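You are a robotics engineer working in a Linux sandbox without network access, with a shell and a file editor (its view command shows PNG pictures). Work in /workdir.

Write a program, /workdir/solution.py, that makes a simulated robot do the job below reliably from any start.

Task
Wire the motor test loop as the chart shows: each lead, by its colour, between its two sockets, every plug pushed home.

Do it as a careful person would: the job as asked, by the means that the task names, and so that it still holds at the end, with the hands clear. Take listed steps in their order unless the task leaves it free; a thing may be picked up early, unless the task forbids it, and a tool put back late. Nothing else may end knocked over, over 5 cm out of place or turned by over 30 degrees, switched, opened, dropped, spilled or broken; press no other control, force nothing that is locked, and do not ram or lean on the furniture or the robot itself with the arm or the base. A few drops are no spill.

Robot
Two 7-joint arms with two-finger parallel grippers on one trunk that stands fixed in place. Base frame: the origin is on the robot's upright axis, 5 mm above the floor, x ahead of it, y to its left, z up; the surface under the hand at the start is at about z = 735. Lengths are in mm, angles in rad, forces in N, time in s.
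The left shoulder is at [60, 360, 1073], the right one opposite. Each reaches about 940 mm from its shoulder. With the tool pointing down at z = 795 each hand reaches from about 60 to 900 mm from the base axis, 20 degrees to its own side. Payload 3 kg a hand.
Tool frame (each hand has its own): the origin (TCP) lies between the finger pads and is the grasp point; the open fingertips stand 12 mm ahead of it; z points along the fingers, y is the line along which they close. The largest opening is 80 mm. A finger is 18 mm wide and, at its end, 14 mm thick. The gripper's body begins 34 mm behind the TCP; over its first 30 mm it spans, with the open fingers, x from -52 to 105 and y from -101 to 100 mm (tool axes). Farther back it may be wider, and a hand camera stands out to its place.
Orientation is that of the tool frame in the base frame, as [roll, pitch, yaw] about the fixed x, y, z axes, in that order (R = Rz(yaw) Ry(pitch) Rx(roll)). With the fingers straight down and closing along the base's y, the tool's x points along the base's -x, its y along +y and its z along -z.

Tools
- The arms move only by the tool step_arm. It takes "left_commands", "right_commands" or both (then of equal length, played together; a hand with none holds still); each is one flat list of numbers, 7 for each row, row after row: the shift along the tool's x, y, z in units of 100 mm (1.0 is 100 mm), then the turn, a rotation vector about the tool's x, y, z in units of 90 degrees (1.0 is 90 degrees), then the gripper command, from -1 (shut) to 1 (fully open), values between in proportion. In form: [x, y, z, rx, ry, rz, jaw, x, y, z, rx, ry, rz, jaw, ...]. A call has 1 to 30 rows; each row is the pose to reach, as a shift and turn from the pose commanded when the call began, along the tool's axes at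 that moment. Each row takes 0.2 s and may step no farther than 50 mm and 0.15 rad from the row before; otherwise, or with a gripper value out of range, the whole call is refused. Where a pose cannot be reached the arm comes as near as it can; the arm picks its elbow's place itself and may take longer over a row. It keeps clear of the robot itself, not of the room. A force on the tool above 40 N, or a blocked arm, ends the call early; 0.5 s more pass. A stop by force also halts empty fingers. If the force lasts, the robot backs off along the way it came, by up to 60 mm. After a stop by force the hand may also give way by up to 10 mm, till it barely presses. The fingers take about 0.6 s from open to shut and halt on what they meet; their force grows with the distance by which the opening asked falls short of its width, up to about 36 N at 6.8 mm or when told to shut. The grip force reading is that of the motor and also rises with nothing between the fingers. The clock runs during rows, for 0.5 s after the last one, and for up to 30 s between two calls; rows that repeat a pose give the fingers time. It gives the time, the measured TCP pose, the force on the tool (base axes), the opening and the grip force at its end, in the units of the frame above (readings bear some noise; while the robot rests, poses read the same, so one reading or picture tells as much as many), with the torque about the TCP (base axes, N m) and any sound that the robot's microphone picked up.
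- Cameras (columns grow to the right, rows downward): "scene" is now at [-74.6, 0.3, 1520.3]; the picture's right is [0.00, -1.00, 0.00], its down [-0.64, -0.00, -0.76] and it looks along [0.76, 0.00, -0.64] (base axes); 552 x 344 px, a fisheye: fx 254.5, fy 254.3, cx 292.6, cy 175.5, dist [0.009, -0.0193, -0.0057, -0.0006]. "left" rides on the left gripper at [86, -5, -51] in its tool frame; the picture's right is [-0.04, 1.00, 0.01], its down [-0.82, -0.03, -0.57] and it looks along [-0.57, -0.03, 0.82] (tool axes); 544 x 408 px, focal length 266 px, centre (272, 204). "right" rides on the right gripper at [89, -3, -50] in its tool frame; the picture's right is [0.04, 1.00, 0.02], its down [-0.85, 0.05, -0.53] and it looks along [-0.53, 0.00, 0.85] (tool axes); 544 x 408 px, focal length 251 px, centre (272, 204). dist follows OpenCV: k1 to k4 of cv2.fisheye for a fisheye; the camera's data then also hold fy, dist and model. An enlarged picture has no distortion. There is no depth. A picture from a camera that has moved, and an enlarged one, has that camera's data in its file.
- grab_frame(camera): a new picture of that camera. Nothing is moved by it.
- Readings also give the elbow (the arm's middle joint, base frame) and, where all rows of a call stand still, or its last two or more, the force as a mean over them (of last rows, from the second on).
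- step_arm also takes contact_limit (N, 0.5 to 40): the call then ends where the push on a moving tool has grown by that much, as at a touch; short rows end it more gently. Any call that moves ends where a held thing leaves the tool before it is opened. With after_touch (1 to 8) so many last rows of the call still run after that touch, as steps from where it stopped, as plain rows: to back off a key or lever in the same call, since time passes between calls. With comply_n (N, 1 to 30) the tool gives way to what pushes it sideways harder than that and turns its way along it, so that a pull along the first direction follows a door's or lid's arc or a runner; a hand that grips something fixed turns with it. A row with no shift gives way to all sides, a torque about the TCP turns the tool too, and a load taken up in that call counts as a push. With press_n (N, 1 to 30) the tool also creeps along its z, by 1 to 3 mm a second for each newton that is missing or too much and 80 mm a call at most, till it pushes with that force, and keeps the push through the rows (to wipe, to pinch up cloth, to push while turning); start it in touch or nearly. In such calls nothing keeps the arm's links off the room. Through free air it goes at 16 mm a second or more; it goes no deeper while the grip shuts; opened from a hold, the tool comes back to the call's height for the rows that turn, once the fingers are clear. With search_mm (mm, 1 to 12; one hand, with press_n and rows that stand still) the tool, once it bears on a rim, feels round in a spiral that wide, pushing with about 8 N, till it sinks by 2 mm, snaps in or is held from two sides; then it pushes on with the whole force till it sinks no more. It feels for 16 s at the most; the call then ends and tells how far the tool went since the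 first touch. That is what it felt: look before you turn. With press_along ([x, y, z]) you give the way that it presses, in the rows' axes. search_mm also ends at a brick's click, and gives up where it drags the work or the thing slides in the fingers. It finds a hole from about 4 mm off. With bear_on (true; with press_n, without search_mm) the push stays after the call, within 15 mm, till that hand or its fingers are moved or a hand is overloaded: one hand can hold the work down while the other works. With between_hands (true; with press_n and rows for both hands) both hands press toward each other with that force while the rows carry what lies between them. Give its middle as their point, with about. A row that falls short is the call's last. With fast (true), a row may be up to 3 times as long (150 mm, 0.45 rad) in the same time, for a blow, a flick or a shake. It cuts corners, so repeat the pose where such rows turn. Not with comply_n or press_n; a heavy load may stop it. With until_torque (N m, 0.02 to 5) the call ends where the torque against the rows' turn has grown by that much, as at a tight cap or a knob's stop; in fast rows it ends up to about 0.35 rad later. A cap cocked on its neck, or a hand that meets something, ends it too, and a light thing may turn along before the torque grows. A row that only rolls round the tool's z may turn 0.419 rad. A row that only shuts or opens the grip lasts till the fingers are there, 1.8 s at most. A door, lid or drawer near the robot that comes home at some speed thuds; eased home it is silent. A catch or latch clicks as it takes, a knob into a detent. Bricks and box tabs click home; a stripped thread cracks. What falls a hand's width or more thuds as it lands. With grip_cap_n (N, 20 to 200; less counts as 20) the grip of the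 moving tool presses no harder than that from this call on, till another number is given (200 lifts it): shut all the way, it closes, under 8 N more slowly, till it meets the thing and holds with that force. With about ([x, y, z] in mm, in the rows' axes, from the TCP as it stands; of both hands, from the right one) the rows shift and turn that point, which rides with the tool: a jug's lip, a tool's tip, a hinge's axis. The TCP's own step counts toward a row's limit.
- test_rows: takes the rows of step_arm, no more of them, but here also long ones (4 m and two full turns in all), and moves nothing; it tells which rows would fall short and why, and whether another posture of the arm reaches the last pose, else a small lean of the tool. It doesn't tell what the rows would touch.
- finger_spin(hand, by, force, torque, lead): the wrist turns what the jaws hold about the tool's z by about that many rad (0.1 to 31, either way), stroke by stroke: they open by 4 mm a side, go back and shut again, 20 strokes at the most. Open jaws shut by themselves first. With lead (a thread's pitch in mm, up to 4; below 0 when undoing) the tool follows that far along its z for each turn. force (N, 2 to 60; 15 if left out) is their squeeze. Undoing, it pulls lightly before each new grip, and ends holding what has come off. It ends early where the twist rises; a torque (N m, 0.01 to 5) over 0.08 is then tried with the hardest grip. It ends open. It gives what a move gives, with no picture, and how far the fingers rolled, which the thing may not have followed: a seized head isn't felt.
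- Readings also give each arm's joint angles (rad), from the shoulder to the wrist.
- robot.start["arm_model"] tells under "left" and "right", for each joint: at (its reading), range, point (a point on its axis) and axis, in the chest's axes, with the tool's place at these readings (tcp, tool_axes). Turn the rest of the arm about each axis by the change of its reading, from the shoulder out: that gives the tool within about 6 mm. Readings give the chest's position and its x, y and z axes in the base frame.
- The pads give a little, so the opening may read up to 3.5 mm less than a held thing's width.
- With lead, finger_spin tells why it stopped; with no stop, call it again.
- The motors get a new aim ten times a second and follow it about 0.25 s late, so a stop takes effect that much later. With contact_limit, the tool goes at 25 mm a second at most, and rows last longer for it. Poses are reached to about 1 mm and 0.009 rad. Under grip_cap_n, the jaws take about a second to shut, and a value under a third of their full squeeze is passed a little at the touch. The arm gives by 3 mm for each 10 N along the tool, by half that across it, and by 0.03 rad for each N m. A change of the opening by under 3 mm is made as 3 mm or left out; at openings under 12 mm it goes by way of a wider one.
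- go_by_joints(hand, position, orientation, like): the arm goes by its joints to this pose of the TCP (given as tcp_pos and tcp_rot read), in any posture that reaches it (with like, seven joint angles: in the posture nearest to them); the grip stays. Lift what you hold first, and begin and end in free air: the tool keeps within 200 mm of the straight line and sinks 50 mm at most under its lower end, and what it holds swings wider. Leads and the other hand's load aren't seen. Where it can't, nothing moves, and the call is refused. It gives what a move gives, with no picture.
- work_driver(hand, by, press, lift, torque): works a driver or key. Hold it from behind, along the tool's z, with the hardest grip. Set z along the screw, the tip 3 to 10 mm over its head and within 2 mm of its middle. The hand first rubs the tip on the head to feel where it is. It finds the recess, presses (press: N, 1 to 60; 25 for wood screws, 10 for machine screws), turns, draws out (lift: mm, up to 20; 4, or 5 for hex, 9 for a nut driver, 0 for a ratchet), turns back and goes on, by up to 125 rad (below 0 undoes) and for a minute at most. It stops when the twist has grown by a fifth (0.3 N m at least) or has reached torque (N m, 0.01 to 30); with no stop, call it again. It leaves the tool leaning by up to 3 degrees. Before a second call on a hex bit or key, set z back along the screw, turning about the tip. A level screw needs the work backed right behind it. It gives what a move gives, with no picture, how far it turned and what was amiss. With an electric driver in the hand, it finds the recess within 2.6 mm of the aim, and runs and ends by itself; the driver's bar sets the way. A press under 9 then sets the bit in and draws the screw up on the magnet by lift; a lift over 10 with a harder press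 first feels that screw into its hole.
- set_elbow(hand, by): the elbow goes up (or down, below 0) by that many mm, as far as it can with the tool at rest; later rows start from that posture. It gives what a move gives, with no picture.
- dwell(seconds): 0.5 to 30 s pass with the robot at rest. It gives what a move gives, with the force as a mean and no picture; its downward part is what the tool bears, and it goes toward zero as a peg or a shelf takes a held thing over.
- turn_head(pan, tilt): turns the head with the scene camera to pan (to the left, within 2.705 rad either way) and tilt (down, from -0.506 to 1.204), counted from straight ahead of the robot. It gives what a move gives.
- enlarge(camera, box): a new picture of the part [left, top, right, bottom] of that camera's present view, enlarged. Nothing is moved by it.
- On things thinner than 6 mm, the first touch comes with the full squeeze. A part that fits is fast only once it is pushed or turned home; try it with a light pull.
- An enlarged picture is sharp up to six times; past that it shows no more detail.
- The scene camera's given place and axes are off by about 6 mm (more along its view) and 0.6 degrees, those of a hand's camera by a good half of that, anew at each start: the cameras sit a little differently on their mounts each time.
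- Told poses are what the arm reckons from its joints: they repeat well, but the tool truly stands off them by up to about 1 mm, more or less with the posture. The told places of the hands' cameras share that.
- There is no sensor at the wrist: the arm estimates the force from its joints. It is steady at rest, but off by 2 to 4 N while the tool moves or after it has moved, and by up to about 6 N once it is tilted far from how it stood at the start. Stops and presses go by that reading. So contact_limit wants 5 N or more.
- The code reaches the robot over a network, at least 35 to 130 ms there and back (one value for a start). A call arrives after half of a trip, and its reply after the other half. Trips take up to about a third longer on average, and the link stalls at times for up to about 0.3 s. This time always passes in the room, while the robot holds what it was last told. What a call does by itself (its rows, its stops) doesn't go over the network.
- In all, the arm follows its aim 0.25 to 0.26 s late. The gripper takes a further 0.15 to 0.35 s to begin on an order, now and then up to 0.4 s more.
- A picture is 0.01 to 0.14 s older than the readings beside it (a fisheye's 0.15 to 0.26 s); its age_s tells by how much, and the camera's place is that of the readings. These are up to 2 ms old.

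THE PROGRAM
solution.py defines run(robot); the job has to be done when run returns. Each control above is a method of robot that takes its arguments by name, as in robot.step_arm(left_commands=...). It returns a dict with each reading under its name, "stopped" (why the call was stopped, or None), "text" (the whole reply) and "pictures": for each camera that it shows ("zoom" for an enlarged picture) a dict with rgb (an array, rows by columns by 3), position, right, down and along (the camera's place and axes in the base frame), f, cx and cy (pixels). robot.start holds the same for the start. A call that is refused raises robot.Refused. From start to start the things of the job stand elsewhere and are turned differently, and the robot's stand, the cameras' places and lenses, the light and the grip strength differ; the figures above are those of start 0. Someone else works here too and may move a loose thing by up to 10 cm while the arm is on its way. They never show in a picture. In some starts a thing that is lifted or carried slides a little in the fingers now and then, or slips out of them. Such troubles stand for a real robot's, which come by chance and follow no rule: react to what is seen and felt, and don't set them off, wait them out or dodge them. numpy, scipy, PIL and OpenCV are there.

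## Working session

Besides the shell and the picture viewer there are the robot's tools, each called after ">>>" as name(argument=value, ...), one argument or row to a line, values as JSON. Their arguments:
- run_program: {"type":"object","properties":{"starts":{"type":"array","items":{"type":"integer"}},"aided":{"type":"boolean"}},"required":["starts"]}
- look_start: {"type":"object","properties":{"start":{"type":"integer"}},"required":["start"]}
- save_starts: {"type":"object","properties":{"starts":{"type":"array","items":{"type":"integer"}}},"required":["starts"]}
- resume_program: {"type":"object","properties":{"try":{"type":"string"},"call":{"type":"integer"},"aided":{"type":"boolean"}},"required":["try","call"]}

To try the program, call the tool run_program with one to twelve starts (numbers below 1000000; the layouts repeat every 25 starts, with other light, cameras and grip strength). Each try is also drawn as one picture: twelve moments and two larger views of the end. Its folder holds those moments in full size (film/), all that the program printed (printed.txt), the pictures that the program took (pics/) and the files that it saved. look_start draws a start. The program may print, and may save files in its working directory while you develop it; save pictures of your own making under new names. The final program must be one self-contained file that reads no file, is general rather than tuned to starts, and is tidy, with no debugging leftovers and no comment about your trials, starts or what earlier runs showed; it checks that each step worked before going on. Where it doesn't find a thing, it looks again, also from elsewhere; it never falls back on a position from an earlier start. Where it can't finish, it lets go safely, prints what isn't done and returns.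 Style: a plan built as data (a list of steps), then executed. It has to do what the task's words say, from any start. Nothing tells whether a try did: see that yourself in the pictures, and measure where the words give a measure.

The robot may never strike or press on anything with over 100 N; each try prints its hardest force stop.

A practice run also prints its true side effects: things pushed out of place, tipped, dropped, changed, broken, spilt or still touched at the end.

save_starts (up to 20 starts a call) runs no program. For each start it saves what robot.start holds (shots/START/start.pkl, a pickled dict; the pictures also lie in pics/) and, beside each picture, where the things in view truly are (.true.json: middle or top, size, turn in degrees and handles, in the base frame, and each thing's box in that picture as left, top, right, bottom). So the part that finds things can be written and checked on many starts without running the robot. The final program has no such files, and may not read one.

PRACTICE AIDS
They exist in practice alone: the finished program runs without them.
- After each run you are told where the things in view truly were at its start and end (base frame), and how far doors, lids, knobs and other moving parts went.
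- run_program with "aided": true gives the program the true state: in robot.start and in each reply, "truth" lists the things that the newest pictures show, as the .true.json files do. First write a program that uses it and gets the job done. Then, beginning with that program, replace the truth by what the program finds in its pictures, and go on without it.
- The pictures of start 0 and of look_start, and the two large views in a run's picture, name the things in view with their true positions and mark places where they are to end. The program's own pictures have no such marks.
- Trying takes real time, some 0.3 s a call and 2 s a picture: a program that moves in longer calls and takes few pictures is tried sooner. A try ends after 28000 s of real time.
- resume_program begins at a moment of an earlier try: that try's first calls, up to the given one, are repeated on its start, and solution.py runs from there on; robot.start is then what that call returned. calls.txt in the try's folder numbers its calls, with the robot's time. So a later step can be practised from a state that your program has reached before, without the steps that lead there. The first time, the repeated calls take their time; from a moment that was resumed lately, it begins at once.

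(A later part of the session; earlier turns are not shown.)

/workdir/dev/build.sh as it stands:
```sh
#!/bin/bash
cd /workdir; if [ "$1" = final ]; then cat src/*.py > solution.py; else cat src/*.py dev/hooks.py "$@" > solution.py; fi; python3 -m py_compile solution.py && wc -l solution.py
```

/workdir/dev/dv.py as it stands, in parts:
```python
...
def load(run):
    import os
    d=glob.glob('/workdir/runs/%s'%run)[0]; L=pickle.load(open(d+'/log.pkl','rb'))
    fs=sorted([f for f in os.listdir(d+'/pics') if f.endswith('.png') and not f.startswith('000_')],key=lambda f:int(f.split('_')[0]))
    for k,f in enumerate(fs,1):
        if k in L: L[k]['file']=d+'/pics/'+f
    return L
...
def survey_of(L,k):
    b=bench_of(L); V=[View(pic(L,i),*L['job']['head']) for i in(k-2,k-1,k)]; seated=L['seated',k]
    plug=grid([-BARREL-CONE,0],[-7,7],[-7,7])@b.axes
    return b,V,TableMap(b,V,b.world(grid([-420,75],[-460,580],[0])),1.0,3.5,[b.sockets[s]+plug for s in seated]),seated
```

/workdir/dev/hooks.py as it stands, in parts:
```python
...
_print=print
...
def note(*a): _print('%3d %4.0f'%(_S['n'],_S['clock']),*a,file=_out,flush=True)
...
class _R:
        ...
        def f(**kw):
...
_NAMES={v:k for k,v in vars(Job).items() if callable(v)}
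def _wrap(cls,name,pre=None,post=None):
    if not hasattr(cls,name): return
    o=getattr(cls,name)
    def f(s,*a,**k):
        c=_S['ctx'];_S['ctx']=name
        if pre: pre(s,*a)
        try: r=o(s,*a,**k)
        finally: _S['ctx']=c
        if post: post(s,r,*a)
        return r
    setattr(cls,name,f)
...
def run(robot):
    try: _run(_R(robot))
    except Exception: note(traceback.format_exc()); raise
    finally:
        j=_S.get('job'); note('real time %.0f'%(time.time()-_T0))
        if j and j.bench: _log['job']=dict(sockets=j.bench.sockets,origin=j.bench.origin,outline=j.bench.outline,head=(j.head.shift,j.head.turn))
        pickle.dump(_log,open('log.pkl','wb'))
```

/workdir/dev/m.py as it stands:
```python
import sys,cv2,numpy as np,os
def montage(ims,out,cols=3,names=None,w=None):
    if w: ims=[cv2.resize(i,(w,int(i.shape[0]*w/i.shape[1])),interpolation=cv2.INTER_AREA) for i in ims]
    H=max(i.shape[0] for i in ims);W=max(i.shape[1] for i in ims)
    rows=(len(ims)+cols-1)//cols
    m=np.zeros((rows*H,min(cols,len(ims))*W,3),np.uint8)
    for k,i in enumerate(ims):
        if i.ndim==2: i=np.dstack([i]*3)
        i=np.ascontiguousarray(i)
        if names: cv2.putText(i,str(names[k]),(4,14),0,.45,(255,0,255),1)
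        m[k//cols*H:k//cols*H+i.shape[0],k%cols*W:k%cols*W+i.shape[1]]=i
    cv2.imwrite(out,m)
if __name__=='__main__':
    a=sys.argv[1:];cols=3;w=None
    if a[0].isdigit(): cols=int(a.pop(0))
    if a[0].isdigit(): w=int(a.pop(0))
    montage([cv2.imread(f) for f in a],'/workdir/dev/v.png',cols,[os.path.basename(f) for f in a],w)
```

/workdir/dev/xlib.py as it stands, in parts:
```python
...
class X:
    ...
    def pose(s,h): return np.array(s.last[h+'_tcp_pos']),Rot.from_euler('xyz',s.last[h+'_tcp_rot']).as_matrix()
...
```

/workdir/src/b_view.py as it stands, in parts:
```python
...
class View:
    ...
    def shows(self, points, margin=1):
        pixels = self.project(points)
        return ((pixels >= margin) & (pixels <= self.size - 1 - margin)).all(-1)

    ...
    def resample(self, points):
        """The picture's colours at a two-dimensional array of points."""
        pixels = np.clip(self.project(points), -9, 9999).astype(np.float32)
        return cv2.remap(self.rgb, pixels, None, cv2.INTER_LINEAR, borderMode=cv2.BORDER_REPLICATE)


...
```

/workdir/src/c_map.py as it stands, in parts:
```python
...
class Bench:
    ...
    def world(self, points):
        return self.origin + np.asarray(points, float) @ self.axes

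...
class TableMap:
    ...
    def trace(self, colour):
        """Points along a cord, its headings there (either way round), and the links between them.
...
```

View /workdir/dev/v.png

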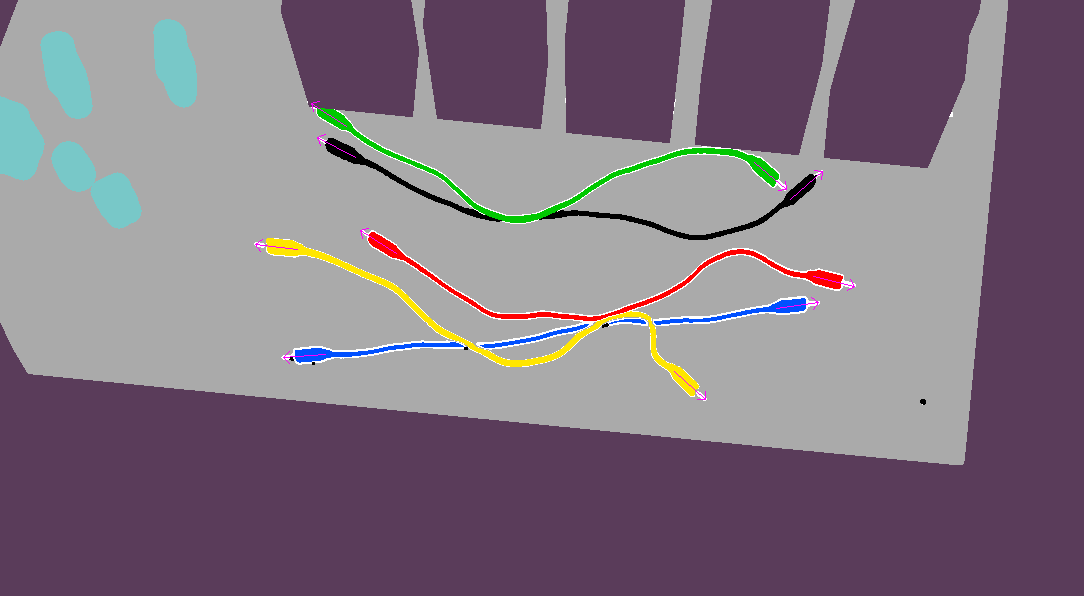

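>>> run_program(
  starts=[0,1,4,7,12,15],
  aided=true,
)

```text
start 0: the program crashed; ended at 13 s after 11 calls; force stops 0; side effects: none; picture: runs/016_start0/film.png
truly, at the start (base frame, mm): red test lead middle [628.0, -26.0, 738.0]; red plug middle [672.0, 196.0, 741.0], turned -31.0 degrees; red plug middle [633.0, -252.0, 741.0], turned 165.0 degrees; yellow test lead middle [595.0, 81.0, 739.0]; yellow plug middle [668.0, 297.0, 741.0], turned -3.0 degrees; yellow plug middle [531.0, -109.0, 741.0], turned 136.0 degrees; green test lead middle [740.0, 32.0, 739.0]; green plug middle [799.0, 247.0, 741.0], turned 150.0 degrees; green plug middle [739.0, -190.0, 741.0], turned 137.0 degrees; blue test lead middle [584.0, 27.0, 738.0]; blue plug middle [560.0, 270.0, 741.0], turned 7.0 degrees; blue plug middle [608.0, -215.0, 741.0], turned 13.0 degrees; black test lead middle [706.0, 5.0, 738.0]; black plug middle [766.0, 237.0, 741.0], turned -15.0 degrees; black plug middle [727.0, -225.0, 741.0], turned -140.0 degrees; orange fuse link middle [705.0, 452.0, 749.0], turned -154.0 degrees
truly, at the end (base frame, mm): red test lead middle [628.0, -26.0, 738.0]; red plug middle [672.0, 196.0, 741.0], turned -31.0 degrees; red plug middle [633.0, -252.0, 741.0], turned 165.0 degrees; yellow test lead middle [595.0, 81.0, 739.0]; yellow plug middle [668.0, 297.0, 741.0], turned -3.0 degrees; yellow plug middle [531.0, -109.0, 741.0], turned 136.0 degrees; green test lead middle [740.0, 32.0, 739.0]; green plug middle [799.0, 247.0, 741.0], turned 150.0 degrees; green plug middle [739.0, -190.0, 741.0], turned 137.0 degrees; blue test lead middle [584.0, 27.0, 738.0]; blue plug middle [560.0, 270.0, 741.0], turned 7.0 degrees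; blue plug middle [608.0, -215.0, 741.0], turned 13.0 degrees; black test lead middle [706.0, 5.0, 738.0]; black plug middle [766.0, 237.0, 741.0], turned -15.0 degrees; black plug middle [727.0, -225.0, 741.0], turned -140.0 degrees; orange fuse link middle [705.0, 452.0, 749.0], turned -154.0 degrees
Traceback (most recent call last):
  File "solution.py", line 1677, in run
    try: _run(_R(robot))
         ~~~~^^^^^^^^^^^
  File "solution.py", line 1596, in run
    if execute(job, PREPARATION):
       ~~~~~~~^^^^^^^^^^^^^^^^^^
  File "solution.py", line 1585, in execute
    step.action(job)
    ~~~~~~~~~~~^^^^^
  File "solution.py", line 1643, in f
    if post: post(s,r,*a)
             ~~~~^^^^^^^^
  File "solution.py", line 1663, in <lambda>
    _wrap(Job,'read_chart',None,lambda j,r:note(j.wiring))
                                                ^^^^^^^^
AttributeError: 'Job' object has no attribute 'wiring'

start 1: the program crashed; ended at 13 s after 11 calls; force stops 0; side effects: none; picture: runs/016_start1/film.png
truly, at the start (base frame, mm): red test lead middle [726.0, 75.0, 738.0]; red plug middle [765.0, 310.0, 738.0], turned 2.0 degrees; red plug middle [652.0, -154.0, 738.0], turned 167.0 degrees; yellow test lead middle [606.0, -26.0, 735.0]; yellow plug middle [620.0, 200.0, 738.0], turned 150.0 degrees; yellow plug middle [522.0, -223.0, 738.0], turned -47.0 degrees; green test lead middle [715.0, -43.0, 737.0]; green plug middle [723.0, 201.0, 738.0], turned 0.0 degrees; green plug middle [692.0, -286.0, 738.0], turned 178.0 degrees; blue test lead middle [649.0, 32.0, 736.0]; blue plug middle [680.0, 272.0, 738.0], turned 166.0 degrees; blue plug middle [620.0, -208.0, 738.0], turned -12.0 degrees; black test lead middle [728.0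, -118.0, 735.0]; black plug middle [756.0, 124.0, 738.0], turned 166.0 degrees; black plug middle [710.0, -360.0, 738.0], turned 2.0 degrees; orange fuse link middle [715.0, 345.0, 746.0], turned -86.0 degrees
truly, at the end (base frame, mm): red test lead middle [726.0, 75.0, 738.0]; red plug middle [765.0, 310.0, 738.0], turned 2.0 degrees; red plug middle [652.0, -154.0, 738.0], turned 167.0 degrees; yellow test lead middle [606.0, -26.0, 735.0]; yellow plug middle [620.0, 200.0, 738.0], turned 150.0 degrees; yellow plug middle [522.0, -223.0, 738.0], turned -47.0 degrees; green test lead middle [715.0, -43.0, 737.0]; green plug middle [723.0, 201.0, 738.0], turned 0.0 degrees; green plug middle [692.0, -286.0, 738.0], turned 178.0 degrees; blue test lead middle [649.0, 32.0, 736.0]; blue plug middle [680.0, 272.0, 738.0], turned 166.0 degrees; blue plug middle [620.0, -208.0, 738.0], turned -12.0 degrees; black test lead middle [728.0, -118.0, 735.0]; black plug middle [756.0, 124.0, 738.0], turned 166.0 degrees; black plug middle [710.0, -360.0, 738.0], turned 2.0 degrees; orange fuse link middle [715.0, 345.0, 746.0], turned -86.0 degrees
Traceback (most recent call last):
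  File "solution.py", line 1677, in run
    try: _run(_R(robot))
         ~~~~^^^^^^^^^^^
  File "solution.py", line 1596, in run
    if execute(job, PREPARATION):
       ~~~~~~~^^^^^^^^^^^^^^^^^^
  File "solution.py", line 1585, in execute
    step.action(job)
    ~~~~~~~~~~~^^^^^
  File "solution.py", line 1643, in f
    if post: post(s,r,*a)
             ~~~~^^^^^^^^
  File "solution.py", line 1663, in <lambda>
    _wrap(Job,'read_chart',None,lambda j,r:note(j.wiring))
                                                ^^^^^^^^
AttributeError: 'Job' object has no attribute 'wiring'

start 4: the program crashed; ended at 14 s after 11 calls; force stops 0; side effects: none; picture: runs/016_start4/film.png
truly, at the start (base frame, mm): red test lead middle [623.0, 292.0, 743.0]; red plug middle [580.0, 531.0, 746.0], turned 93.0 degrees; red plug middle [667.0, 54.0, 746.0], turned -174.0 degrees; yellow test lead middle [569.0, 49.0, 744.0]; yellow plug middle [495.0, 256.0, 746.0], turned -35.0 degrees; yellow plug middle [644.0, -162.0, 746.0], turned 158.0 degrees; green test lead middle [686.0, 151.0, 743.0]; green plug middle [644.0, 374.0, 746.0], turned -26.0 degrees; green plug middle [674.0, -66.0, 746.0], turned 169.0 degrees; blue test lead middle [585.0, 157.0, 743.0]; blue plug middle [557.0, 397.0, 746.0], turned 177.0 degrees; blue plug middle [644.0, -77.0, 746.0], turned 14.0 degrees; black test lead middle [754.0, 151.0, 743.0]; black plug middle [715.0, 388.0, 746.0], turned 179.0 degrees; black plug middle [781.0, -87.0, 746.0], turned -168.0 degrees; orange fuse link middle [598.0, 596.0, 755.0], turned -95.0 degrees
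truly, at the end (base frame, mm): red test lead middle [623.0, 292.0, 743.0]; red plug middle [580.0, 531.0, 746.0], turned 93.0 degrees; red plug middle [667.0, 54.0, 746.0], turned -174.0 degrees; yellow test lead middle [569.0, 49.0, 744.0]; yellow plug middle [495.0, 256.0, 746.0], turned -35.0 degrees; yellow plug middle [644.0, -162.0, 746.0], turned 158.0 degrees; green test lead middle [686.0, 151.0, 743.0]; green plug middle [644.0, 374.0, 746.0], turned -26.0 degrees; green plug middle [674.0, -66.0, 746.0], turned 169.0 degrees; blue test lead middle [585.0, 157.0, 743.0]; blue plug middle [557.0, 397.0, 746.0], turned 177.0 degrees; blue plug middle [644.0, -77.0, 746.0], turned 14.0 degrees; black test lead middle [754.0, 151.0, 743.0]; black plug middle [715.0, 388.0, 746.0], turned 179.0 degrees; black plug middle [781.0, -87.0, 746.0], turned -168.0 degrees; orange fuse link middle [598.0, 596.0, 755.0], turned -95.0 degrees
Traceback (most recent call last):
  File "solution.py", line 1677, in run
    try: _run(_R(robot))
         ~~~~^^^^^^^^^^^
  File "solution.py", line 1596, in run
    if execute(job, PREPARATION):
       ~~~~~~~^^^^^^^^^^^^^^^^^^
  File "solution.py", line 1585, in execute
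    step.action(job)
    ~~~~~~~~~~~^^^^^
  File "solution.py", line 1643, in f
    if post: post(s,r,*a)
             ~~~~^^^^^^^^
  File "solution.py", line 1663, in <lambda>
    _wrap(Job,'read_chart',None,lambda j,r:note(j.wiring))
                                                ^^^^^^^^
AttributeError: 'Job' object has no attribute 'wiring'

start 7: the program crashed; ended at 13 s after 11 calls; force stops 0; side effects: none; picture: runs/016_start7/film.png
truly, at the start (base frame, mm): red test lead middle [694.0, 27.0, 736.0]; red plug middle [780.0, 256.0, 739.0], turned -2.0 degrees; red plug middle [608.0, -201.0, 739.0], turned 157.0 degrees; yellow test lead middle [565.0, -92.0, 736.0]; yellow plug middle [537.0, 140.0, 739.0], turned -4.0 degrees; yellow plug middle [487.0, -303.0, 739.0], turned 142.0 degrees; green test lead middle [736.0, -93.0, 736.0]; green plug middle [805.0, 116.0, 739.0], turned -17.0 degrees; green plug middle [712.0, -318.0, 739.0], turned 148.0 degrees; blue test lead middle [604.0, -92.0, 736.0]; blue plug middle [649.0, 148.0, 739.0], turned -10.0 degrees; blue plug middle [555.0, -332.0, 739.0], turned 168.0 degrees; black test lead middle [652.0, -155.0, 737.0]; black plug middle [662.0, 55.0, 739.0], turned -70.0 degrees; black plug middle [619.0, -378.0, 739.0], turned -34.0 degrees; orange fuse link middle [725.0, 282.0, 746.0], turned -94.0 degrees
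truly, at the end (base frame, mm): red test lead middle [694.0, 27.0, 736.0]; red plug middle [780.0, 256.0, 739.0], turned -2.0 degrees; red plug middle [608.0, -201.0, 739.0], turned 157.0 degrees; yellow test lead middle [565.0, -92.0, 736.0]; yellow plug middle [537.0, 140.0, 739.0], turned -4.0 degrees; yellow plug middle [487.0, -303.0, 739.0], turned 142.0 degrees; green test lead middle [736.0, -93.0, 736.0]; green plug middle [805.0, 116.0, 739.0], turned -17.0 degrees; green plug middle [712.0, -318.0, 739.0], turned 148.0 degrees; blue test lead middle [604.0, -92.0, 736.0]; blue plug middle [649.0, 148.0, 739.0], turned -10.0 degrees; blue plug middle [555.0, -332.0, 739.0], turned 168.0 degrees; black test lead middle [652.0, -155.0, 737.0]; black plug middle [662.0, 55.0, 739.0], turned -70.0 degrees; black plug middle [619.0, -378.0, 739.0], turned -34.0 degrees; black dimmer knob middle [730.0, 382.0, 742.0], turned -111.0 degrees
Traceback (most recent call last):
  File "solution.py", line 1677, in run
    try: _run(_R(robot))
         ~~~~^^^^^^^^^^^
  File "solution.py", line 1596, in run
    if execute(job, PREPARATION):
       ~~~~~~~^^^^^^^^^^^^^^^^^^
  File "solution.py", line 1585, in execute
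    step.action(job)
    ~~~~~~~~~~~^^^^^
  File "solution.py", line 1643, in f
    if post: post(s,r,*a)
             ~~~~^^^^^^^^
  File "solution.py", line 1663, in <lambda>
    _wrap(Job,'read_chart',None,lambda j,r:note(j.wiring))
                                                ^^^^^^^^
AttributeError: 'Job' object has no attribute 'wiring'

start 12: the program crashed; ended at 13 s after 11 calls; force stops 0; side effects: none; picture: runs/016_start12/film.png
truly, at the start (base frame, mm): red test lead middle [681.0, 68.0, 744.0]; red plug middle [698.0, 277.0, 747.0], turned 26.0 degrees; red plug middle [664.0, -152.0, 747.0], turned -154.0 degrees; yellow test lead middle [504.0, -36.0, 743.0]; yellow plug middle [594.0, 185.0, 747.0], turned -28.0 degrees; yellow plug middle [528.0, -243.0, 747.0], turned -119.0 degrees; green test lead middle [765.0, 80.0, 744.0]; green plug middle [789.0, 322.0, 747.0], turned -3.0 degrees; green plug middle [737.0, -163.0, 747.0], turned 172.0 degrees; blue test lead middle [618.0, -11.0, 744.0]; blue plug middle [630.0, 233.0, 747.0], turned -1.0 degrees; blue plug middle [604.0, -254.0, 747.0], turned 2.0 degrees; black test lead middle [728.0, -4.0, 744.0]; black plug middle [775.0, 235.0, 747.0], turned 164.0 degrees; black plug middle [684.0, -241.0, 747.0], turned -16.0 degrees; black dimmer knob middle [704.0, 460.0, 750.0], turned -52.0 degrees
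truly, at the end (base frame, mm): red test lead middle [681.0, 68.0, 744.0]; red plug middle [698.0, 277.0, 747.0], turned 26.0 degrees; red plug middle [664.0, -152.0, 747.0], turned -154.0 degrees; yellow test lead middle [504.0, -36.0, 743.0]; yellow plug middle [594.0, 185.0, 747.0], turned -28.0 degrees; yellow plug middle [528.0, -243.0, 747.0], turned -119.0 degrees; green test lead middle [765.0, 80.0, 744.0]; green plug middle [789.0, 322.0, 747.0], turned -3.0 degrees; green plug middle [737.0, -163.0, 747.0], turned 172.0 degrees; blue test lead middle [618.0, -11.0, 744.0]; blue plug middle [630.0, 233.0, 747.0], turned -1.0 degrees; blue plug middle [604.0, -254.0, 747.0], turned 2.0 degrees; black test lead middle [728.0, -4.0, 744.0]; black plug middle [775.0, 235.0, 747.0], turned 164.0 degrees; black plug middle [684.0, -241.0, 747.0], turned -16.0 degrees; black dimmer knob middle [704.0, 460.0, 750.0], turned -52.0 degrees
Traceback (most recent call last):
  File "solution.py", line 1677, in run
    try: _run(_R(robot))
         ~~~~^^^^^^^^^^^
  File "solution.py", line 1596, in run
    if execute(job, PREPARATION):
       ~~~~~~~^^^^^^^^^^^^^^^^^^
  File "solution.py", line 1585, in execute
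    step.action(job)
    ~~~~~~~~~~~^^^^^
  File "solution.py", line 1643, in f
    if post: post(s,r,*a)
             ~~~~^^^^^^^^
  File "solution.py", line 1663, in <lambda>
    _wrap(Job,'read_chart',None,lambda j,r:note(j.wiring))
                                                ^^^^^^^^
AttributeError: 'Job' object has no attribute 'wiring'

start 15: the program crashed; ended at 14 s after 11 calls; force stops 0; side effects: none; picture: runs/016_start15/film.png
truly, at the start (base frame, mm): red test lead middle [614.0, 283.0, 748.0]; red plug middle [516.0, 505.0, 750.0], turned -156.0 degrees; red plug middle [666.0, 60.0, 750.0], turned -18.0 degrees; yellow test lead middle [516.0, 301.0, 747.0]; yellow plug middle [429.0, 512.0, 750.0], turned 40.0 degrees; yellow plug middle [526.0, 62.0, 750.0], turned -170.0 degrees; green test lead middle [656.0, 238.0, 748.0]; green plug middle [611.0, 461.0, 750.0], turned 158.0 degrees; green plug middle [725.0, 15.0, 750.0], turned -5.0 degrees; blue test lead middle [638.0, 290.0, 748.0]; blue plug middle [616.0, 516.0, 750.0], turned -143.0 degrees; blue plug middle [617.0, 79.0, 750.0], turned -61.0 degrees; black test lead middle [744.0, 151.0, 747.0]; black plug middle [686.0, 389.0, 750.0], turned -168.0 degrees; black plug middle [805.0, -85.0, 750.0], turned 18.0 degrees; orange fuse link middle [558.0, 623.0, 757.0], turned -47.0 degrees
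truly, at the end (base frame, mm): red test lead middle [614.0, 283.0, 748.0]; red plug middle [516.0, 505.0, 750.0], turned -156.0 degrees; red plug middle [666.0, 60.0, 750.0], turned -18.0 degrees; yellow test lead middle [516.0, 301.0, 747.0]; yellow plug middle [429.0, 512.0, 750.0], turned 40.0 degrees; yellow plug middle [526.0, 62.0, 750.0], turned -170.0 degrees; green test lead middle [656.0, 238.0, 748.0]; green plug middle [611.0, 461.0, 750.0], turned 158.0 degrees; green plug middle [725.0, 15.0, 750.0], turned -5.0 degrees; blue test lead middle [638.0, 290.0, 748.0]; blue plug middle [616.0, 516.0, 750.0], turned -143.0 degrees; blue plug middle [617.0, 79.0, 750.0], turned -61.0 degrees; black test lead middle [744.0, 151.0, 747.0]; black plug middle [686.0, 389.0, 750.0], turned -168.0 degrees; black plug middle [805.0, -85.0, 750.0], turned 18.0 degrees; orange fuse link middle [558.0, 623.0, 757.0], turned -47.0 degrees
Traceback (most recent call last):
  File "solution.py", line 1677, in run
    try: _run(_R(robot))
         ~~~~^^^^^^^^^^^
  File "solution.py", line 1596, in run
    if execute(job, PREPARATION):
       ~~~~~~~^^^^^^^^^^^^^^^^^^
  File "solution.py", line 1585, in execute
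    step.action(job)
    ~~~~~~~~~~~^^^^^
  File "solution.py", line 1643, in f
    if post: post(s,r,*a)
             ~~~~^^^^^^^^
  File "solution.py", line 1663, in <lambda>
    _wrap(Job,'read_chart',None,lambda j,r:note(j.wiring))
                                                ^^^^^^^^
AttributeError: 'Job' object has no attribute 'wiring'
```

```bash
cd /workdir && python3 - <<'E'
s=open('dev/hooks.py').read()
s=s.replace("note(j.wiring)","note([(l.colour,l.sockets) for l in j.leads])")
s=s.replace("        if pre: pre(s,*a)\n","        if pre: _safe(pre,s,*a)\n").replace("        if post: post(s,r,*a)\n","        if post: _safe(post,s,r,*a)\n")
s=s.replace("def _wrap(cls","def _safe(f,*a):\n    try: f(*a)\n    except Exception: note('HOOK',traceback.format_exc())\ndef _wrap(cls")
s=s.replace("except Exception: note(traceback.format_exc()); raise","except Exception as e: note(traceback.format_exc()); _print('CRASH',repr(e))")
open('dev/hooks.py','w').write(s)
E
dev/build.sh; python3 -m pyflakes solution.py 2>&1 | head; rm -rf runs/016_*; nproc; free -g | head -2
```

```text
1685 solution.py
python3.13: No module named pyflakes
2
               total        used        free      shared  buff/cache   available
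Mem:               3           0           3           0           0           3
```

>>> run_program(
  starts=[0,4,7],
  aided=true,
)

```text
start 0: the program ran to its end; ended at 680 s after 404 calls; force stops 0; side effects: tl black lead a on the floor; tl black lead b on the floor; picture: runs/017_start0/film.png
truly, at the start (base frame, mm): red test lead middle [628.0, -26.0, 738.0]; red plug middle [672.0, 196.0, 741.0], turned -31.0 degrees; red plug middle [633.0, -252.0, 741.0], turned 165.0 degrees; yellow test lead middle [595.0, 81.0, 739.0]; yellow plug middle [668.0, 297.0, 741.0], turned -3.0 degrees; yellow plug middle [531.0, -109.0, 741.0], turned 136.0 degrees; green test lead middle [740.0, 32.0, 739.0]; green plug middle [799.0, 247.0, 741.0], turned 150.0 degrees; green plug middle [739.0, -190.0, 741.0], turned 137.0 degrees; blue test lead middle [584.0, 27.0, 738.0]; blue plug middle [560.0, 270.0, 741.0], turned 7.0 degrees; blue plug middle [608.0, -215.0, 741.0], turned 13.0 degrees; black test lead middle [706.0, 5.0, 738.0]; black plug middle [766.0, 237.0, 741.0], turned -15.0 degrees; black plug middle [727.0, -225.0, 741.0], turned -140.0 degrees; orange fuse link middle [705.0, 452.0, 749.0], turned -154.0 degrees
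truly, at the end (base frame, mm): red test lead middle [673.0, 154.0, 745.0]; red plug middle [784.0, 67.0, 768.0], turned -94.0 degrees; red plug middle [798.0, 196.0, 768.0], turned -103.0 degrees; yellow test lead middle [672.0, -27.0, 750.0]; yellow plug middle [789.0, 113.0, 768.0], turned 84.0 degrees; yellow plug middle [758.0, -192.0, 768.0], turned -95.0 degrees; green test lead middle [630.0, -221.0, 751.0]; green plug middle [745.0, -321.0, 768.0], turned -97.0 degrees; green plug middle [763.0, -146.0, 768.0], turned -100.0 degrees; blue test lead middle [643.0, -154.0, 750.0]; blue plug middle [750.0, -275.0, 768.0], turned -95.0 degrees; blue plug middle [772.0, -63.0, 768.0], turned 105.0 degrees; black test lead middle [394.0, 265.0, -1.0]; black plug middle [262.0, 469.0, 1.0], turned 47.0 degrees; orange fuse link middle [705.0, 452.0, 749.0], turned -154.0 degrees; brown spares box lid flap middle [629.0, -617.0, 737.0], turned to 0.0 degrees (shut 90.0, open 0.0)
truly, parts that move: brown spares box lid flap turns from 90 (shut) to 0 (open) degrees: 0 at the start, 0 to 0 on the way, 0 at the end; brown spares box left lid wing turns from 90 (shut) to 0 (open) degrees: 0 at the start, 0 to 0 on the way, 0 at the end; brown spares box lid turns from 90 (shut) to 0 (open) degrees: 0 at the start, 0 to 0 on the way, 0 at the end; brown spares box right lid wing turns from 90 (shut) to 0 (open) degrees: 0 at the start, 0 to 0 on the way, 0 at the end
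red lead: the plug does not go in; trying again
black lead: a finger came down on something; trying again
black lead: the fingers do not hold it (they are 0.3 mm apart); trying again
black lead: seen from close by, it cannot be taken there; trying again
Could not plug in an end: no lead can be taken as it lies
Could not plug in an end: no lead can be taken as it lies
Could not plug in an end: no lead can be taken as it lies
Could not plug in an end: no lead can be taken as it lies
Could not plug in an end: no lead can be taken as it lies
Not done: the black lead(s).

start 4: the program ran to its end; ended at 1180 s after 689 calls; force stops 2, the hardest at 40 N; side effects: none; picture: runs/017_start4/film.png
truly, at the start (base frame, mm): red test lead middle [623.0, 292.0, 743.0]; red plug middle [580.0, 531.0, 746.0], turned 93.0 degrees; red plug middle [667.0, 54.0, 746.0], turned -174.0 degrees; yellow test lead middle [569.0, 49.0, 744.0]; yellow plug middle [495.0, 256.0, 746.0], turned -35.0 degrees; yellow plug middle [644.0, -162.0, 746.0], turned 158.0 degrees; green test lead middle [686.0, 151.0, 743.0]; green plug middle [644.0, 374.0, 746.0], turned -26.0 degrees; green plug middle [674.0, -66.0, 746.0], turned 169.0 degrees; blue test lead middle [585.0, 157.0, 743.0]; blue plug middle [557.0, 397.0, 746.0], turned 177.0 degrees; blue plug middle [644.0, -77.0, 746.0], turned 14.0 degrees; black test lead middle [754.0, 151.0, 743.0]; black plug middle [715.0, 388.0, 746.0], turned 179.0 degrees; black plug middle [781.0, -87.0, 746.0], turned -168.0 degrees; orange fuse link middle [598.0, 596.0, 755.0], turned -95.0 degrees
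truly, at the end (base frame, mm): red test lead middle [601.0, 334.0, 752.0]; red plug middle [707.0, 417.0, 773.0], turned -80.0 degrees; yellow test lead middle [676.0, 138.0, 756.0]; yellow plug middle [794.0, 37.0, 773.0], turned -77.0 degrees; green test lead middle [745.0, -79.0, 753.0]; green plug middle [823.0, -90.0, 773.0], turned 103.0 degrees; blue test lead middle [673.0, 41.0, 752.0]; blue plug middle [813.0, -46.0, 773.0], turned 112.0 degrees; black test lead middle [622.0, 319.0, 756.0]; black plug middle [697.0, 460.0, 773.0], turned -120.0 degrees; orange fuse link middle [598.0, 596.0, 755.0], turned -95.0 degrees; brown spares box left lid wing middle [728.0, -517.0, 743.0], turned to 0.0 degrees (shut 90.0, open 0.0); white switch module middle [674.0, 637.0, 759.0], turned -98.0 degrees; black dimmer knob middle [616.0, 666.0, 750.0], turned -40.0 degrees; brown spares box left back ear middle [740.0, -616.0, 743.0], turned to 0.0 degrees (shut 90.0, open 0.0); cream outlet module middle [544.0, 747.0, 758.0], turned -68.0 degrees
truly, parts that move: brown spares box left lid wing turns from 90 (shut) to 0 (open) degrees: 0 at the start, 0 to 0 on the way, 0 at the end; brown spares box left back ear turns from 90 (shut) to 0 (open) degrees: 0 at the start, 0 to 0 on the way, 0 at the end; brown spares box lid flap turns from 90 (shut) to 0 (open) degrees: 0 at the start, 0 to 0 on the way, 0 at the end; brown spares box lid turns from 90 (shut) to 0 (open) degrees: 0 at the start, 0 to 0 on the way, 0 at the end; brown spares box right lid wing turns from 90 (shut) to 0 (open) degrees: 0 at the start, 0 to 0 on the way, 0 at the end
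red lead: the plug does not sit well in the fingers; trying again
green lead: the plug does not sit well in the fingers; trying again
black lead: seen from close by, it cannot be taken there; trying again
black lead: seen from close by, it cannot be taken there; trying again
black lead: the left arm did not get there (stopped in row 5 (left hand): the force on the tool changed by as much as was asked; the commanded pose now lies on the row's line, as far along as the tool got); trying again
yellow lead: a plug has come out again
All leads are connected.

start 7: the program ran to its end; ended at 1079 s after 611 calls; force stops 0; side effects: none; picture: runs/017_start7/film.png
truly, at the start (base frame, mm): red test lead middle [694.0, 27.0, 736.0]; red plug middle [780.0, 256.0, 739.0], turned -2.0 degrees; red plug middle [608.0, -201.0, 739.0], turned 157.0 degrees; yellow test lead middle [565.0, -92.0, 736.0]; yellow plug middle [537.0, 140.0, 739.0], turned -4.0 degrees; yellow plug middle [487.0, -303.0, 739.0], turned 142.0 degrees; green test lead middle [736.0, -93.0, 736.0]; green plug middle [805.0, 116.0, 739.0], turned -17.0 degrees; green plug middle [712.0, -318.0, 739.0], turned 148.0 degrees; blue test lead middle [604.0, -92.0, 736.0]; blue plug middle [649.0, 148.0, 739.0], turned -10.0 degrees; blue plug middle [555.0, -332.0, 739.0], turned 168.0 degrees; black test lead middle [652.0, -155.0, 737.0]; black plug middle [662.0, 55.0, 739.0], turned -70.0 degrees; black plug middle [619.0, -378.0, 739.0], turned -34.0 degrees; orange fuse link middle [725.0, 282.0, 746.0], turned -94.0 degrees
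truly, at the end (base frame, mm): red test lead middle [669.0, 51.0, 745.0]; red plug middle [776.0, -28.0, 767.0], turned -99.0 degrees; red plug middle [799.0, 100.0, 767.0], turned -113.0 degrees; yellow test lead middle [655.0, -110.0, 749.0]; yellow plug middle [784.0, 19.0, 767.0], turned 76.0 degrees; yellow plug middle [729.0, -284.0, 767.0], turned -101.0 degrees; green test lead middle [619.0, -269.0, 748.0]; green plug middle [738.0, -237.0, 767.0], turned 80.0 degrees; green plug middle [706.0, -412.0, 767.0], turned 80.0 degrees; blue test lead middle [615.0, -250.0, 754.0]; blue plug middle [715.0, -365.0, 767.0], turned 80.0 degrees; blue plug middle [752.0, -156.0, 768.0], turned 79.0 degrees; black test lead middle [674.0, 40.0, 747.0]; black plug middle [761.0, -109.0, 767.0], turned -101.0 degrees; black dimmer knob middle [730.0, 382.0, 742.0], turned -111.0 degrees; cream outlet module middle [784.0, 468.0, 751.0], turned -105.0 degrees
truly, parts that move: brown spares box lid flap turns from 90 (shut) to 0 (open) degrees: 0 at the start, 0 to 0 on the way, 0 at the end; brown spares box lid turns from 90 (shut) to 0 (open) degrees: 0 at the start, 0 to 0 on the way, 0 at the end; brown spares box left lid wing turns from 90 (shut) to 0 (open) degrees: 0 at the start, 0 to 0 on the way, 0 at the end; brown spares box right lid wing turns from 90 (shut) to 0 (open) degrees: 0 at the start, 0 to 0 on the way, 0 at the end
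All leads are connected.
```

```bash
cd /workdir && cat > dev/tr.sh <<'E'
#!/bin/bash
# tr.sh run [from call] [to call]
awk -v a=${2:-0} -v b=${3:-99999} '$1+0>=a && $1+0<=b' /workdir/runs/$1/trace.txt | sed 's/, /,/g; s/  */ /g; s/the force on the tool changed by as much as was asked; the commanded pose.*{/SNAG {/; s/the right tool went since the first touch/went/; s/the left tool went since the first touch/went/' | grep -v "insert p[0-9]* True" | cut -c1-170
E
chmod +x dev/tr.sh; dev/tr.sh 017_start0
```

```text
 11 12 [('red',[1,3]),('yellow',[2,7]),('green',[6,9]),('blue',[5,8]),('black',[0,4])]
 41 58 sockets [784.7 -41.4 735.6] -5.6 head [ 2.3 -1. -11.5] [ 0.1 -0.1 -1. ] [array([-0.6, 3.8, 1.1]),array([-1.1, 2. , 2.6])] true table [735.0,735.0]
 45 58 == p20 green R at [-45,5] lead -53 hand -28 tilt 44 op 25 front 182 cost 3.2/6.8 -> lay [-167,-320] -100
 45 58 saw [([-29,-151],-124,0.86),([-14,286],62,0.8)] [[-14,288,5,90],[-31,-152,5,90]]
 48 63 do p21 green R at [-50,13] lead -52 hand -27 tilt 44 op 25 front 191 cost 3.3/6.9 -> lay [-167,-320] -100
 53 70 took rise 1.0 op 1.6 grip 36
 67 100 == p24 green R at [-164,-265] lead -61 hand -61 tilt 30 op 22 front 19 cost 0.0/0.3 -> socket 6 top [-98,-270] land [-240,-240] -48
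 67 100 saw [([-160,-272],-60,0.9),([-57,-39],1,0.87)] [[-57,-38,5,90],[-161,-272,5,90]]
 70 104 do p25 green R at [-164,-264] lead -64 hand -64 tilt 30 op 22 front 19 cost 0.0/0.3 -> socket 6 top [-98,-260] land [-240,-240] -48
 75 113 took rise 0.5 op 9.5 grip 36
 90 162 seat p28 6 True [[-218,-245,5,90],[-11,-106,32,90]]
 97 167 == p31 green R at [-224,-242] lead -35 hand -35 tilt 30 op 22 front 19 cost 0.0/0.0 -> socket 9
 97 167 saw [([-218,-247],-34,0.88)] [[-218,-245,5,90],[-11,-106,32,90]]
100 170 do p32 green R at [-224,-240] lead -37 hand -37 tilt 30 op 22 front 19 cost 0.0/0.0 -> socket 9
105 178 took rise 0.6 op 9.7 grip 36
118 201 seat p35 9 True [[-12,-282,33,90],[-11,-106,32,90]]
125 206 == p38 red L at [-139,217] lead 61 hand 61 tilt 30 op 22 front 19 cost 0.0/0.4 -> socket 3 top [-98,220] land [-220,380] 60
125 206 saw [([-129,-225],-98,0.93),([-135,224],61,0.91)] [[-135,225,5,90],[-131,-224,5,90]]
128 211 do p39 red L at [-139,217] lead 64 hand 64 tilt 30 op 22 front 19 cost 0.0/0.4 -> socket 3 top [-98,220] land [-220,380] 60
133 220 took rise -0.2 op 9.5 grip 36
148 269 seat p42 3 True [[-11,108,33,89],[-224,321,7,80]]
155 274 == p45 red L at [-229,315] lead 45 hand 45 tilt 30 op 22 front 19 cost 0.0/0.0 -> socket 1
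155 274 saw [([-224,321],44,0.82)] [[-11,108,33,89],[-224,321,7,80]]
158 278 do p46 red L at [-230,315] lead 41 hand 41 tilt 30 op 22 front 19 cost 0.0/0.0 -> socket 1
163 285 took rise -0.1 op 9.7 grip 36
172 310 reply 3 (left hand): it sank and bears again,or is held from two sides; the commanded pose is now th {'went': [4.7,1.3,0.9]} [-1.1,-0.4,0.2] 9.7
172 310 insert p48 False [-10. 0.7 1.3]
180 329 reply 3 (left hand): it sank and bears again,or is held from two sides; the commanded pose is now th {'went': [4.9,1.0,-2.8]} [-0.3,0.4,0.3] 9.7
180 329 insert p49 False [-10. 1.3 -2.9]
188 349 reply 3 (left hand): it sank and bears again,or is held from two sides; the commanded pose is now th {'went': [4.9,-1.1,5.2]} [-2.1,0.9,-0.3] 9.7
188 349 insert p50 False [-9.9 -0.2 5.1]
190 353 PRINT red lead: the plug does not go in; trying again
191 353 took rise 42.9 op 9.7 grip 36
205 373 == p53 red L at [-213,373] lead 58 hand 58 tilt 30 op 22 front 19 cost 0.0/0.0 -> socket 1
205 373 saw [([-209,380],58,0.9)] [[-11,108,32,90],[-210,380,5,90]]
208 376 do p54 red L at [-214,371] lead 59 hand 59 tilt 30 op 22 front 19 cost 0.0/0.0 -> socket 1
213 384 took rise -0.0 op 9.5 grip 36
226 408 seat p57 1 True [[-11,108,32,90],[-11,237,33,88]]
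233 414 == p60 blue R at [-159,-184] lead -79 hand -79 tilt 30 op 22 front 19 cost 0.0/0.5 -> socket 5 top [-98,-180] land [-100,-220] -26
233 414 saw [([-253,287],99,0.9),([-158,-191],-78,0.78)] [[-254,288,5,90],[-159,-190,5,90]]
236 418 do p61 blue R at [-159,-182] lead -78 hand -78 tilt 30 op 22 front 19 cost 0.0/0.5 -> socket 5 top [-98,-180] land [-100,-220] -26
241 426 took rise 0.6 op 9.2 grip 36
256 473 seat p64 5 True [[-11,-23,32,90]]
263 478 == p67 blue R at [-146,-177] lead -1 hand -1 tilt 30 op 22 front 19 cost 0.2/0.2 -> socket 8
263 478 saw [([-138,-177],-1,0.81)] [[-11,-23,32,90]]
266 482 do p68 blue R at [-146,-176] lead -1 hand -1 tilt 30 op 22 front 19 cost 0.0/0.0 -> socket 8
271 490 took rise 1.0 op 9.5 grip 36
284 510 seat p71 8 True [[-12,-236,33,89],[-11,-23,32,90]]
291 515 == p74 yellow R at [-233,-106] lead -117 hand -117 tilt 30 op 22 front 19 cost 0.0/0.3 -> socket 7 top [-98,-110] land [-240,20] 55
291 515 saw [([-148,330],67,0.93),([-236,-113],-116,0.91)] [[-150,329,5,90]]
294 519 do p75 yellow R at [-233,-105] lead -121 hand -121 tilt 30 op 22 front 19 cost 0.0/0.3 -> socket 7 top [-98,-110] land [-240,20] 55
299 527 took rise 0.7 op 9.2 grip 36
315 576 seat p78 7 True [[-232,-4,5,90],[-12,-153,33,90]]
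322 582 == p81 yellow L at [-239,-10] lead 30 hand 30 tilt 30 op 22 front 19 cost 0.0/0.0 -> socket 2
322 582 saw [([-232,-6],29,0.94)] [[-232,-4,5,90]]
325 586 do p82 yellow L at [-240,-9] lead 31 hand 31 tilt 30 op 22 front 19 cost 0.0/0.0 -> socket 2
330 594 took rise -0.2 op 9.5 grip 36
343 620 seat p85 2 True [[-11,154,32,90]]
350 625 == p88 black L at [-68,213] lead 65 hand 200 tilt 0 op 38 front 79 cost 1.3/4.8 -> lay [-114,355] 60
350 625 saw [([-39,-190],-41,0.91),([-45,275],67,0.76)] [[-46,275,5,90],[-40,-189,5,90]]
353 630 do p89 black L at [-68,215] lead 63 hand 198 tilt 0 op 38 front 77 cost 1.2/4.8 -> lay [-114,355] 60
358 638 PRINT black lead: a finger came down on something; trying again
365 644 == p92 black L at [-75,197] lead 69 hand 24 tilt 30 op 38 front 104 cost 2.4/5.8 -> lay [-129,356] 80
365 644 saw [([-39,-189],-41,0.92),([-45,276],69,0.79)] [[-46,275,5,90],[-40,-189,5,90]]
368 648 do p93 black L at [-76,192] lead 69 hand 24 tilt 30 op 38 front 109 cost 2.5/5.8 -> lay [-129,368] 80
373 656 PRINT black lead: the fingers do not hold it (they are 0.3 mm apart); trying again
380 661 == p96 black L at [-240,330] lead -42 hand -22 tilt 30 op 28 front 19 cost 1.1/1.4 -> socket 4 top [-98,280] land [-130,360] 45
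380 661 saw [([-235,325],-42,0.91)] [[-314,484,254,11],[-236,322,7,75]]
381 666 reply {'heard': 'thud,thud,thud,thud'} [0.0,-0.3,0.4] 60.5
382 666 PRINT black lead: seen from close by,it cannot be taken there; trying again
384 670 reply {'left hand out of reach,approached as far as the arm can': 'row 7 (row 7: joint 5,6 at its end (1 is at the shoulder); short by 5.0 mm and 0.07 rad)'} [1.3
386 671 reply {'left hand out of reach,approached as far as the arm can': 'row 1 (row 1: joint 5,6 at its end (1 is at the shoulder); short by 12.0 mm and 0.122 rad)'} [1
388 673 reply {'left hand out of reach,approached as far as the arm can': 'row 1 (row 1: joint 5,6 at its end (1 is at the shoulder); short by 13.0 mm and 0.122 rad)'} [1
392 678 PRINT Could not plug in an end: no lead can be taken as it lies
395 678 PRINT Could not plug in an end: no lead can be taken as it lies
398 678 PRINT Could not plug in an end: no lead can be taken as it lies
401 678 PRINT Could not plug in an end: no lead can be taken as it lies
404 678 PRINT Could not plug in an end: no lead can be taken as it lies
404 678 PRINT Not done: the black lead(s).
404 678 real time 1040
```

```bash
cd /workdir && cat > dev/p.py <<'E'
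exec(open('/workdir/dev/dv.py').read())
# p.py cols width run k k mK ... run2 k ...
a=sys.argv[1:];cols=int(a.pop(0));w=int(a.pop(0));ims=[];names=[]
for x in a:
    if 'start' in x: r=x;L=load(r); continue
    if x[0]=='m': im=cv2.imread('/workdir/runs/%s/map%03d.png'%(r,int(x[1:])))
    elif x[0]=='o':
        b,V,m,_=survey_of(L,int(x[1:])); P=b.world(np.dstack([*np.meshgrid(np.arange(40,-330,-1.),np.arange(500,-420,-1.),indexing='ij'),np.full((370,920),3.5)]))
        im=np.zeros(P.shape,np.uint8)
        for v in V[::-1]: k=v.shows(P); im[k]=v.resample(P)[k][:,::-1]
    else: im=cv2.imread(L[int(x)]['file'])
    ims.append(im);names.append(x)
montage(ims,'/workdir/dev/v.png',cols,names,w)
E
python3 dev/p.py 3 500 017_start0 89 93 m93 o92 96 97
```

```text
(no output)
```

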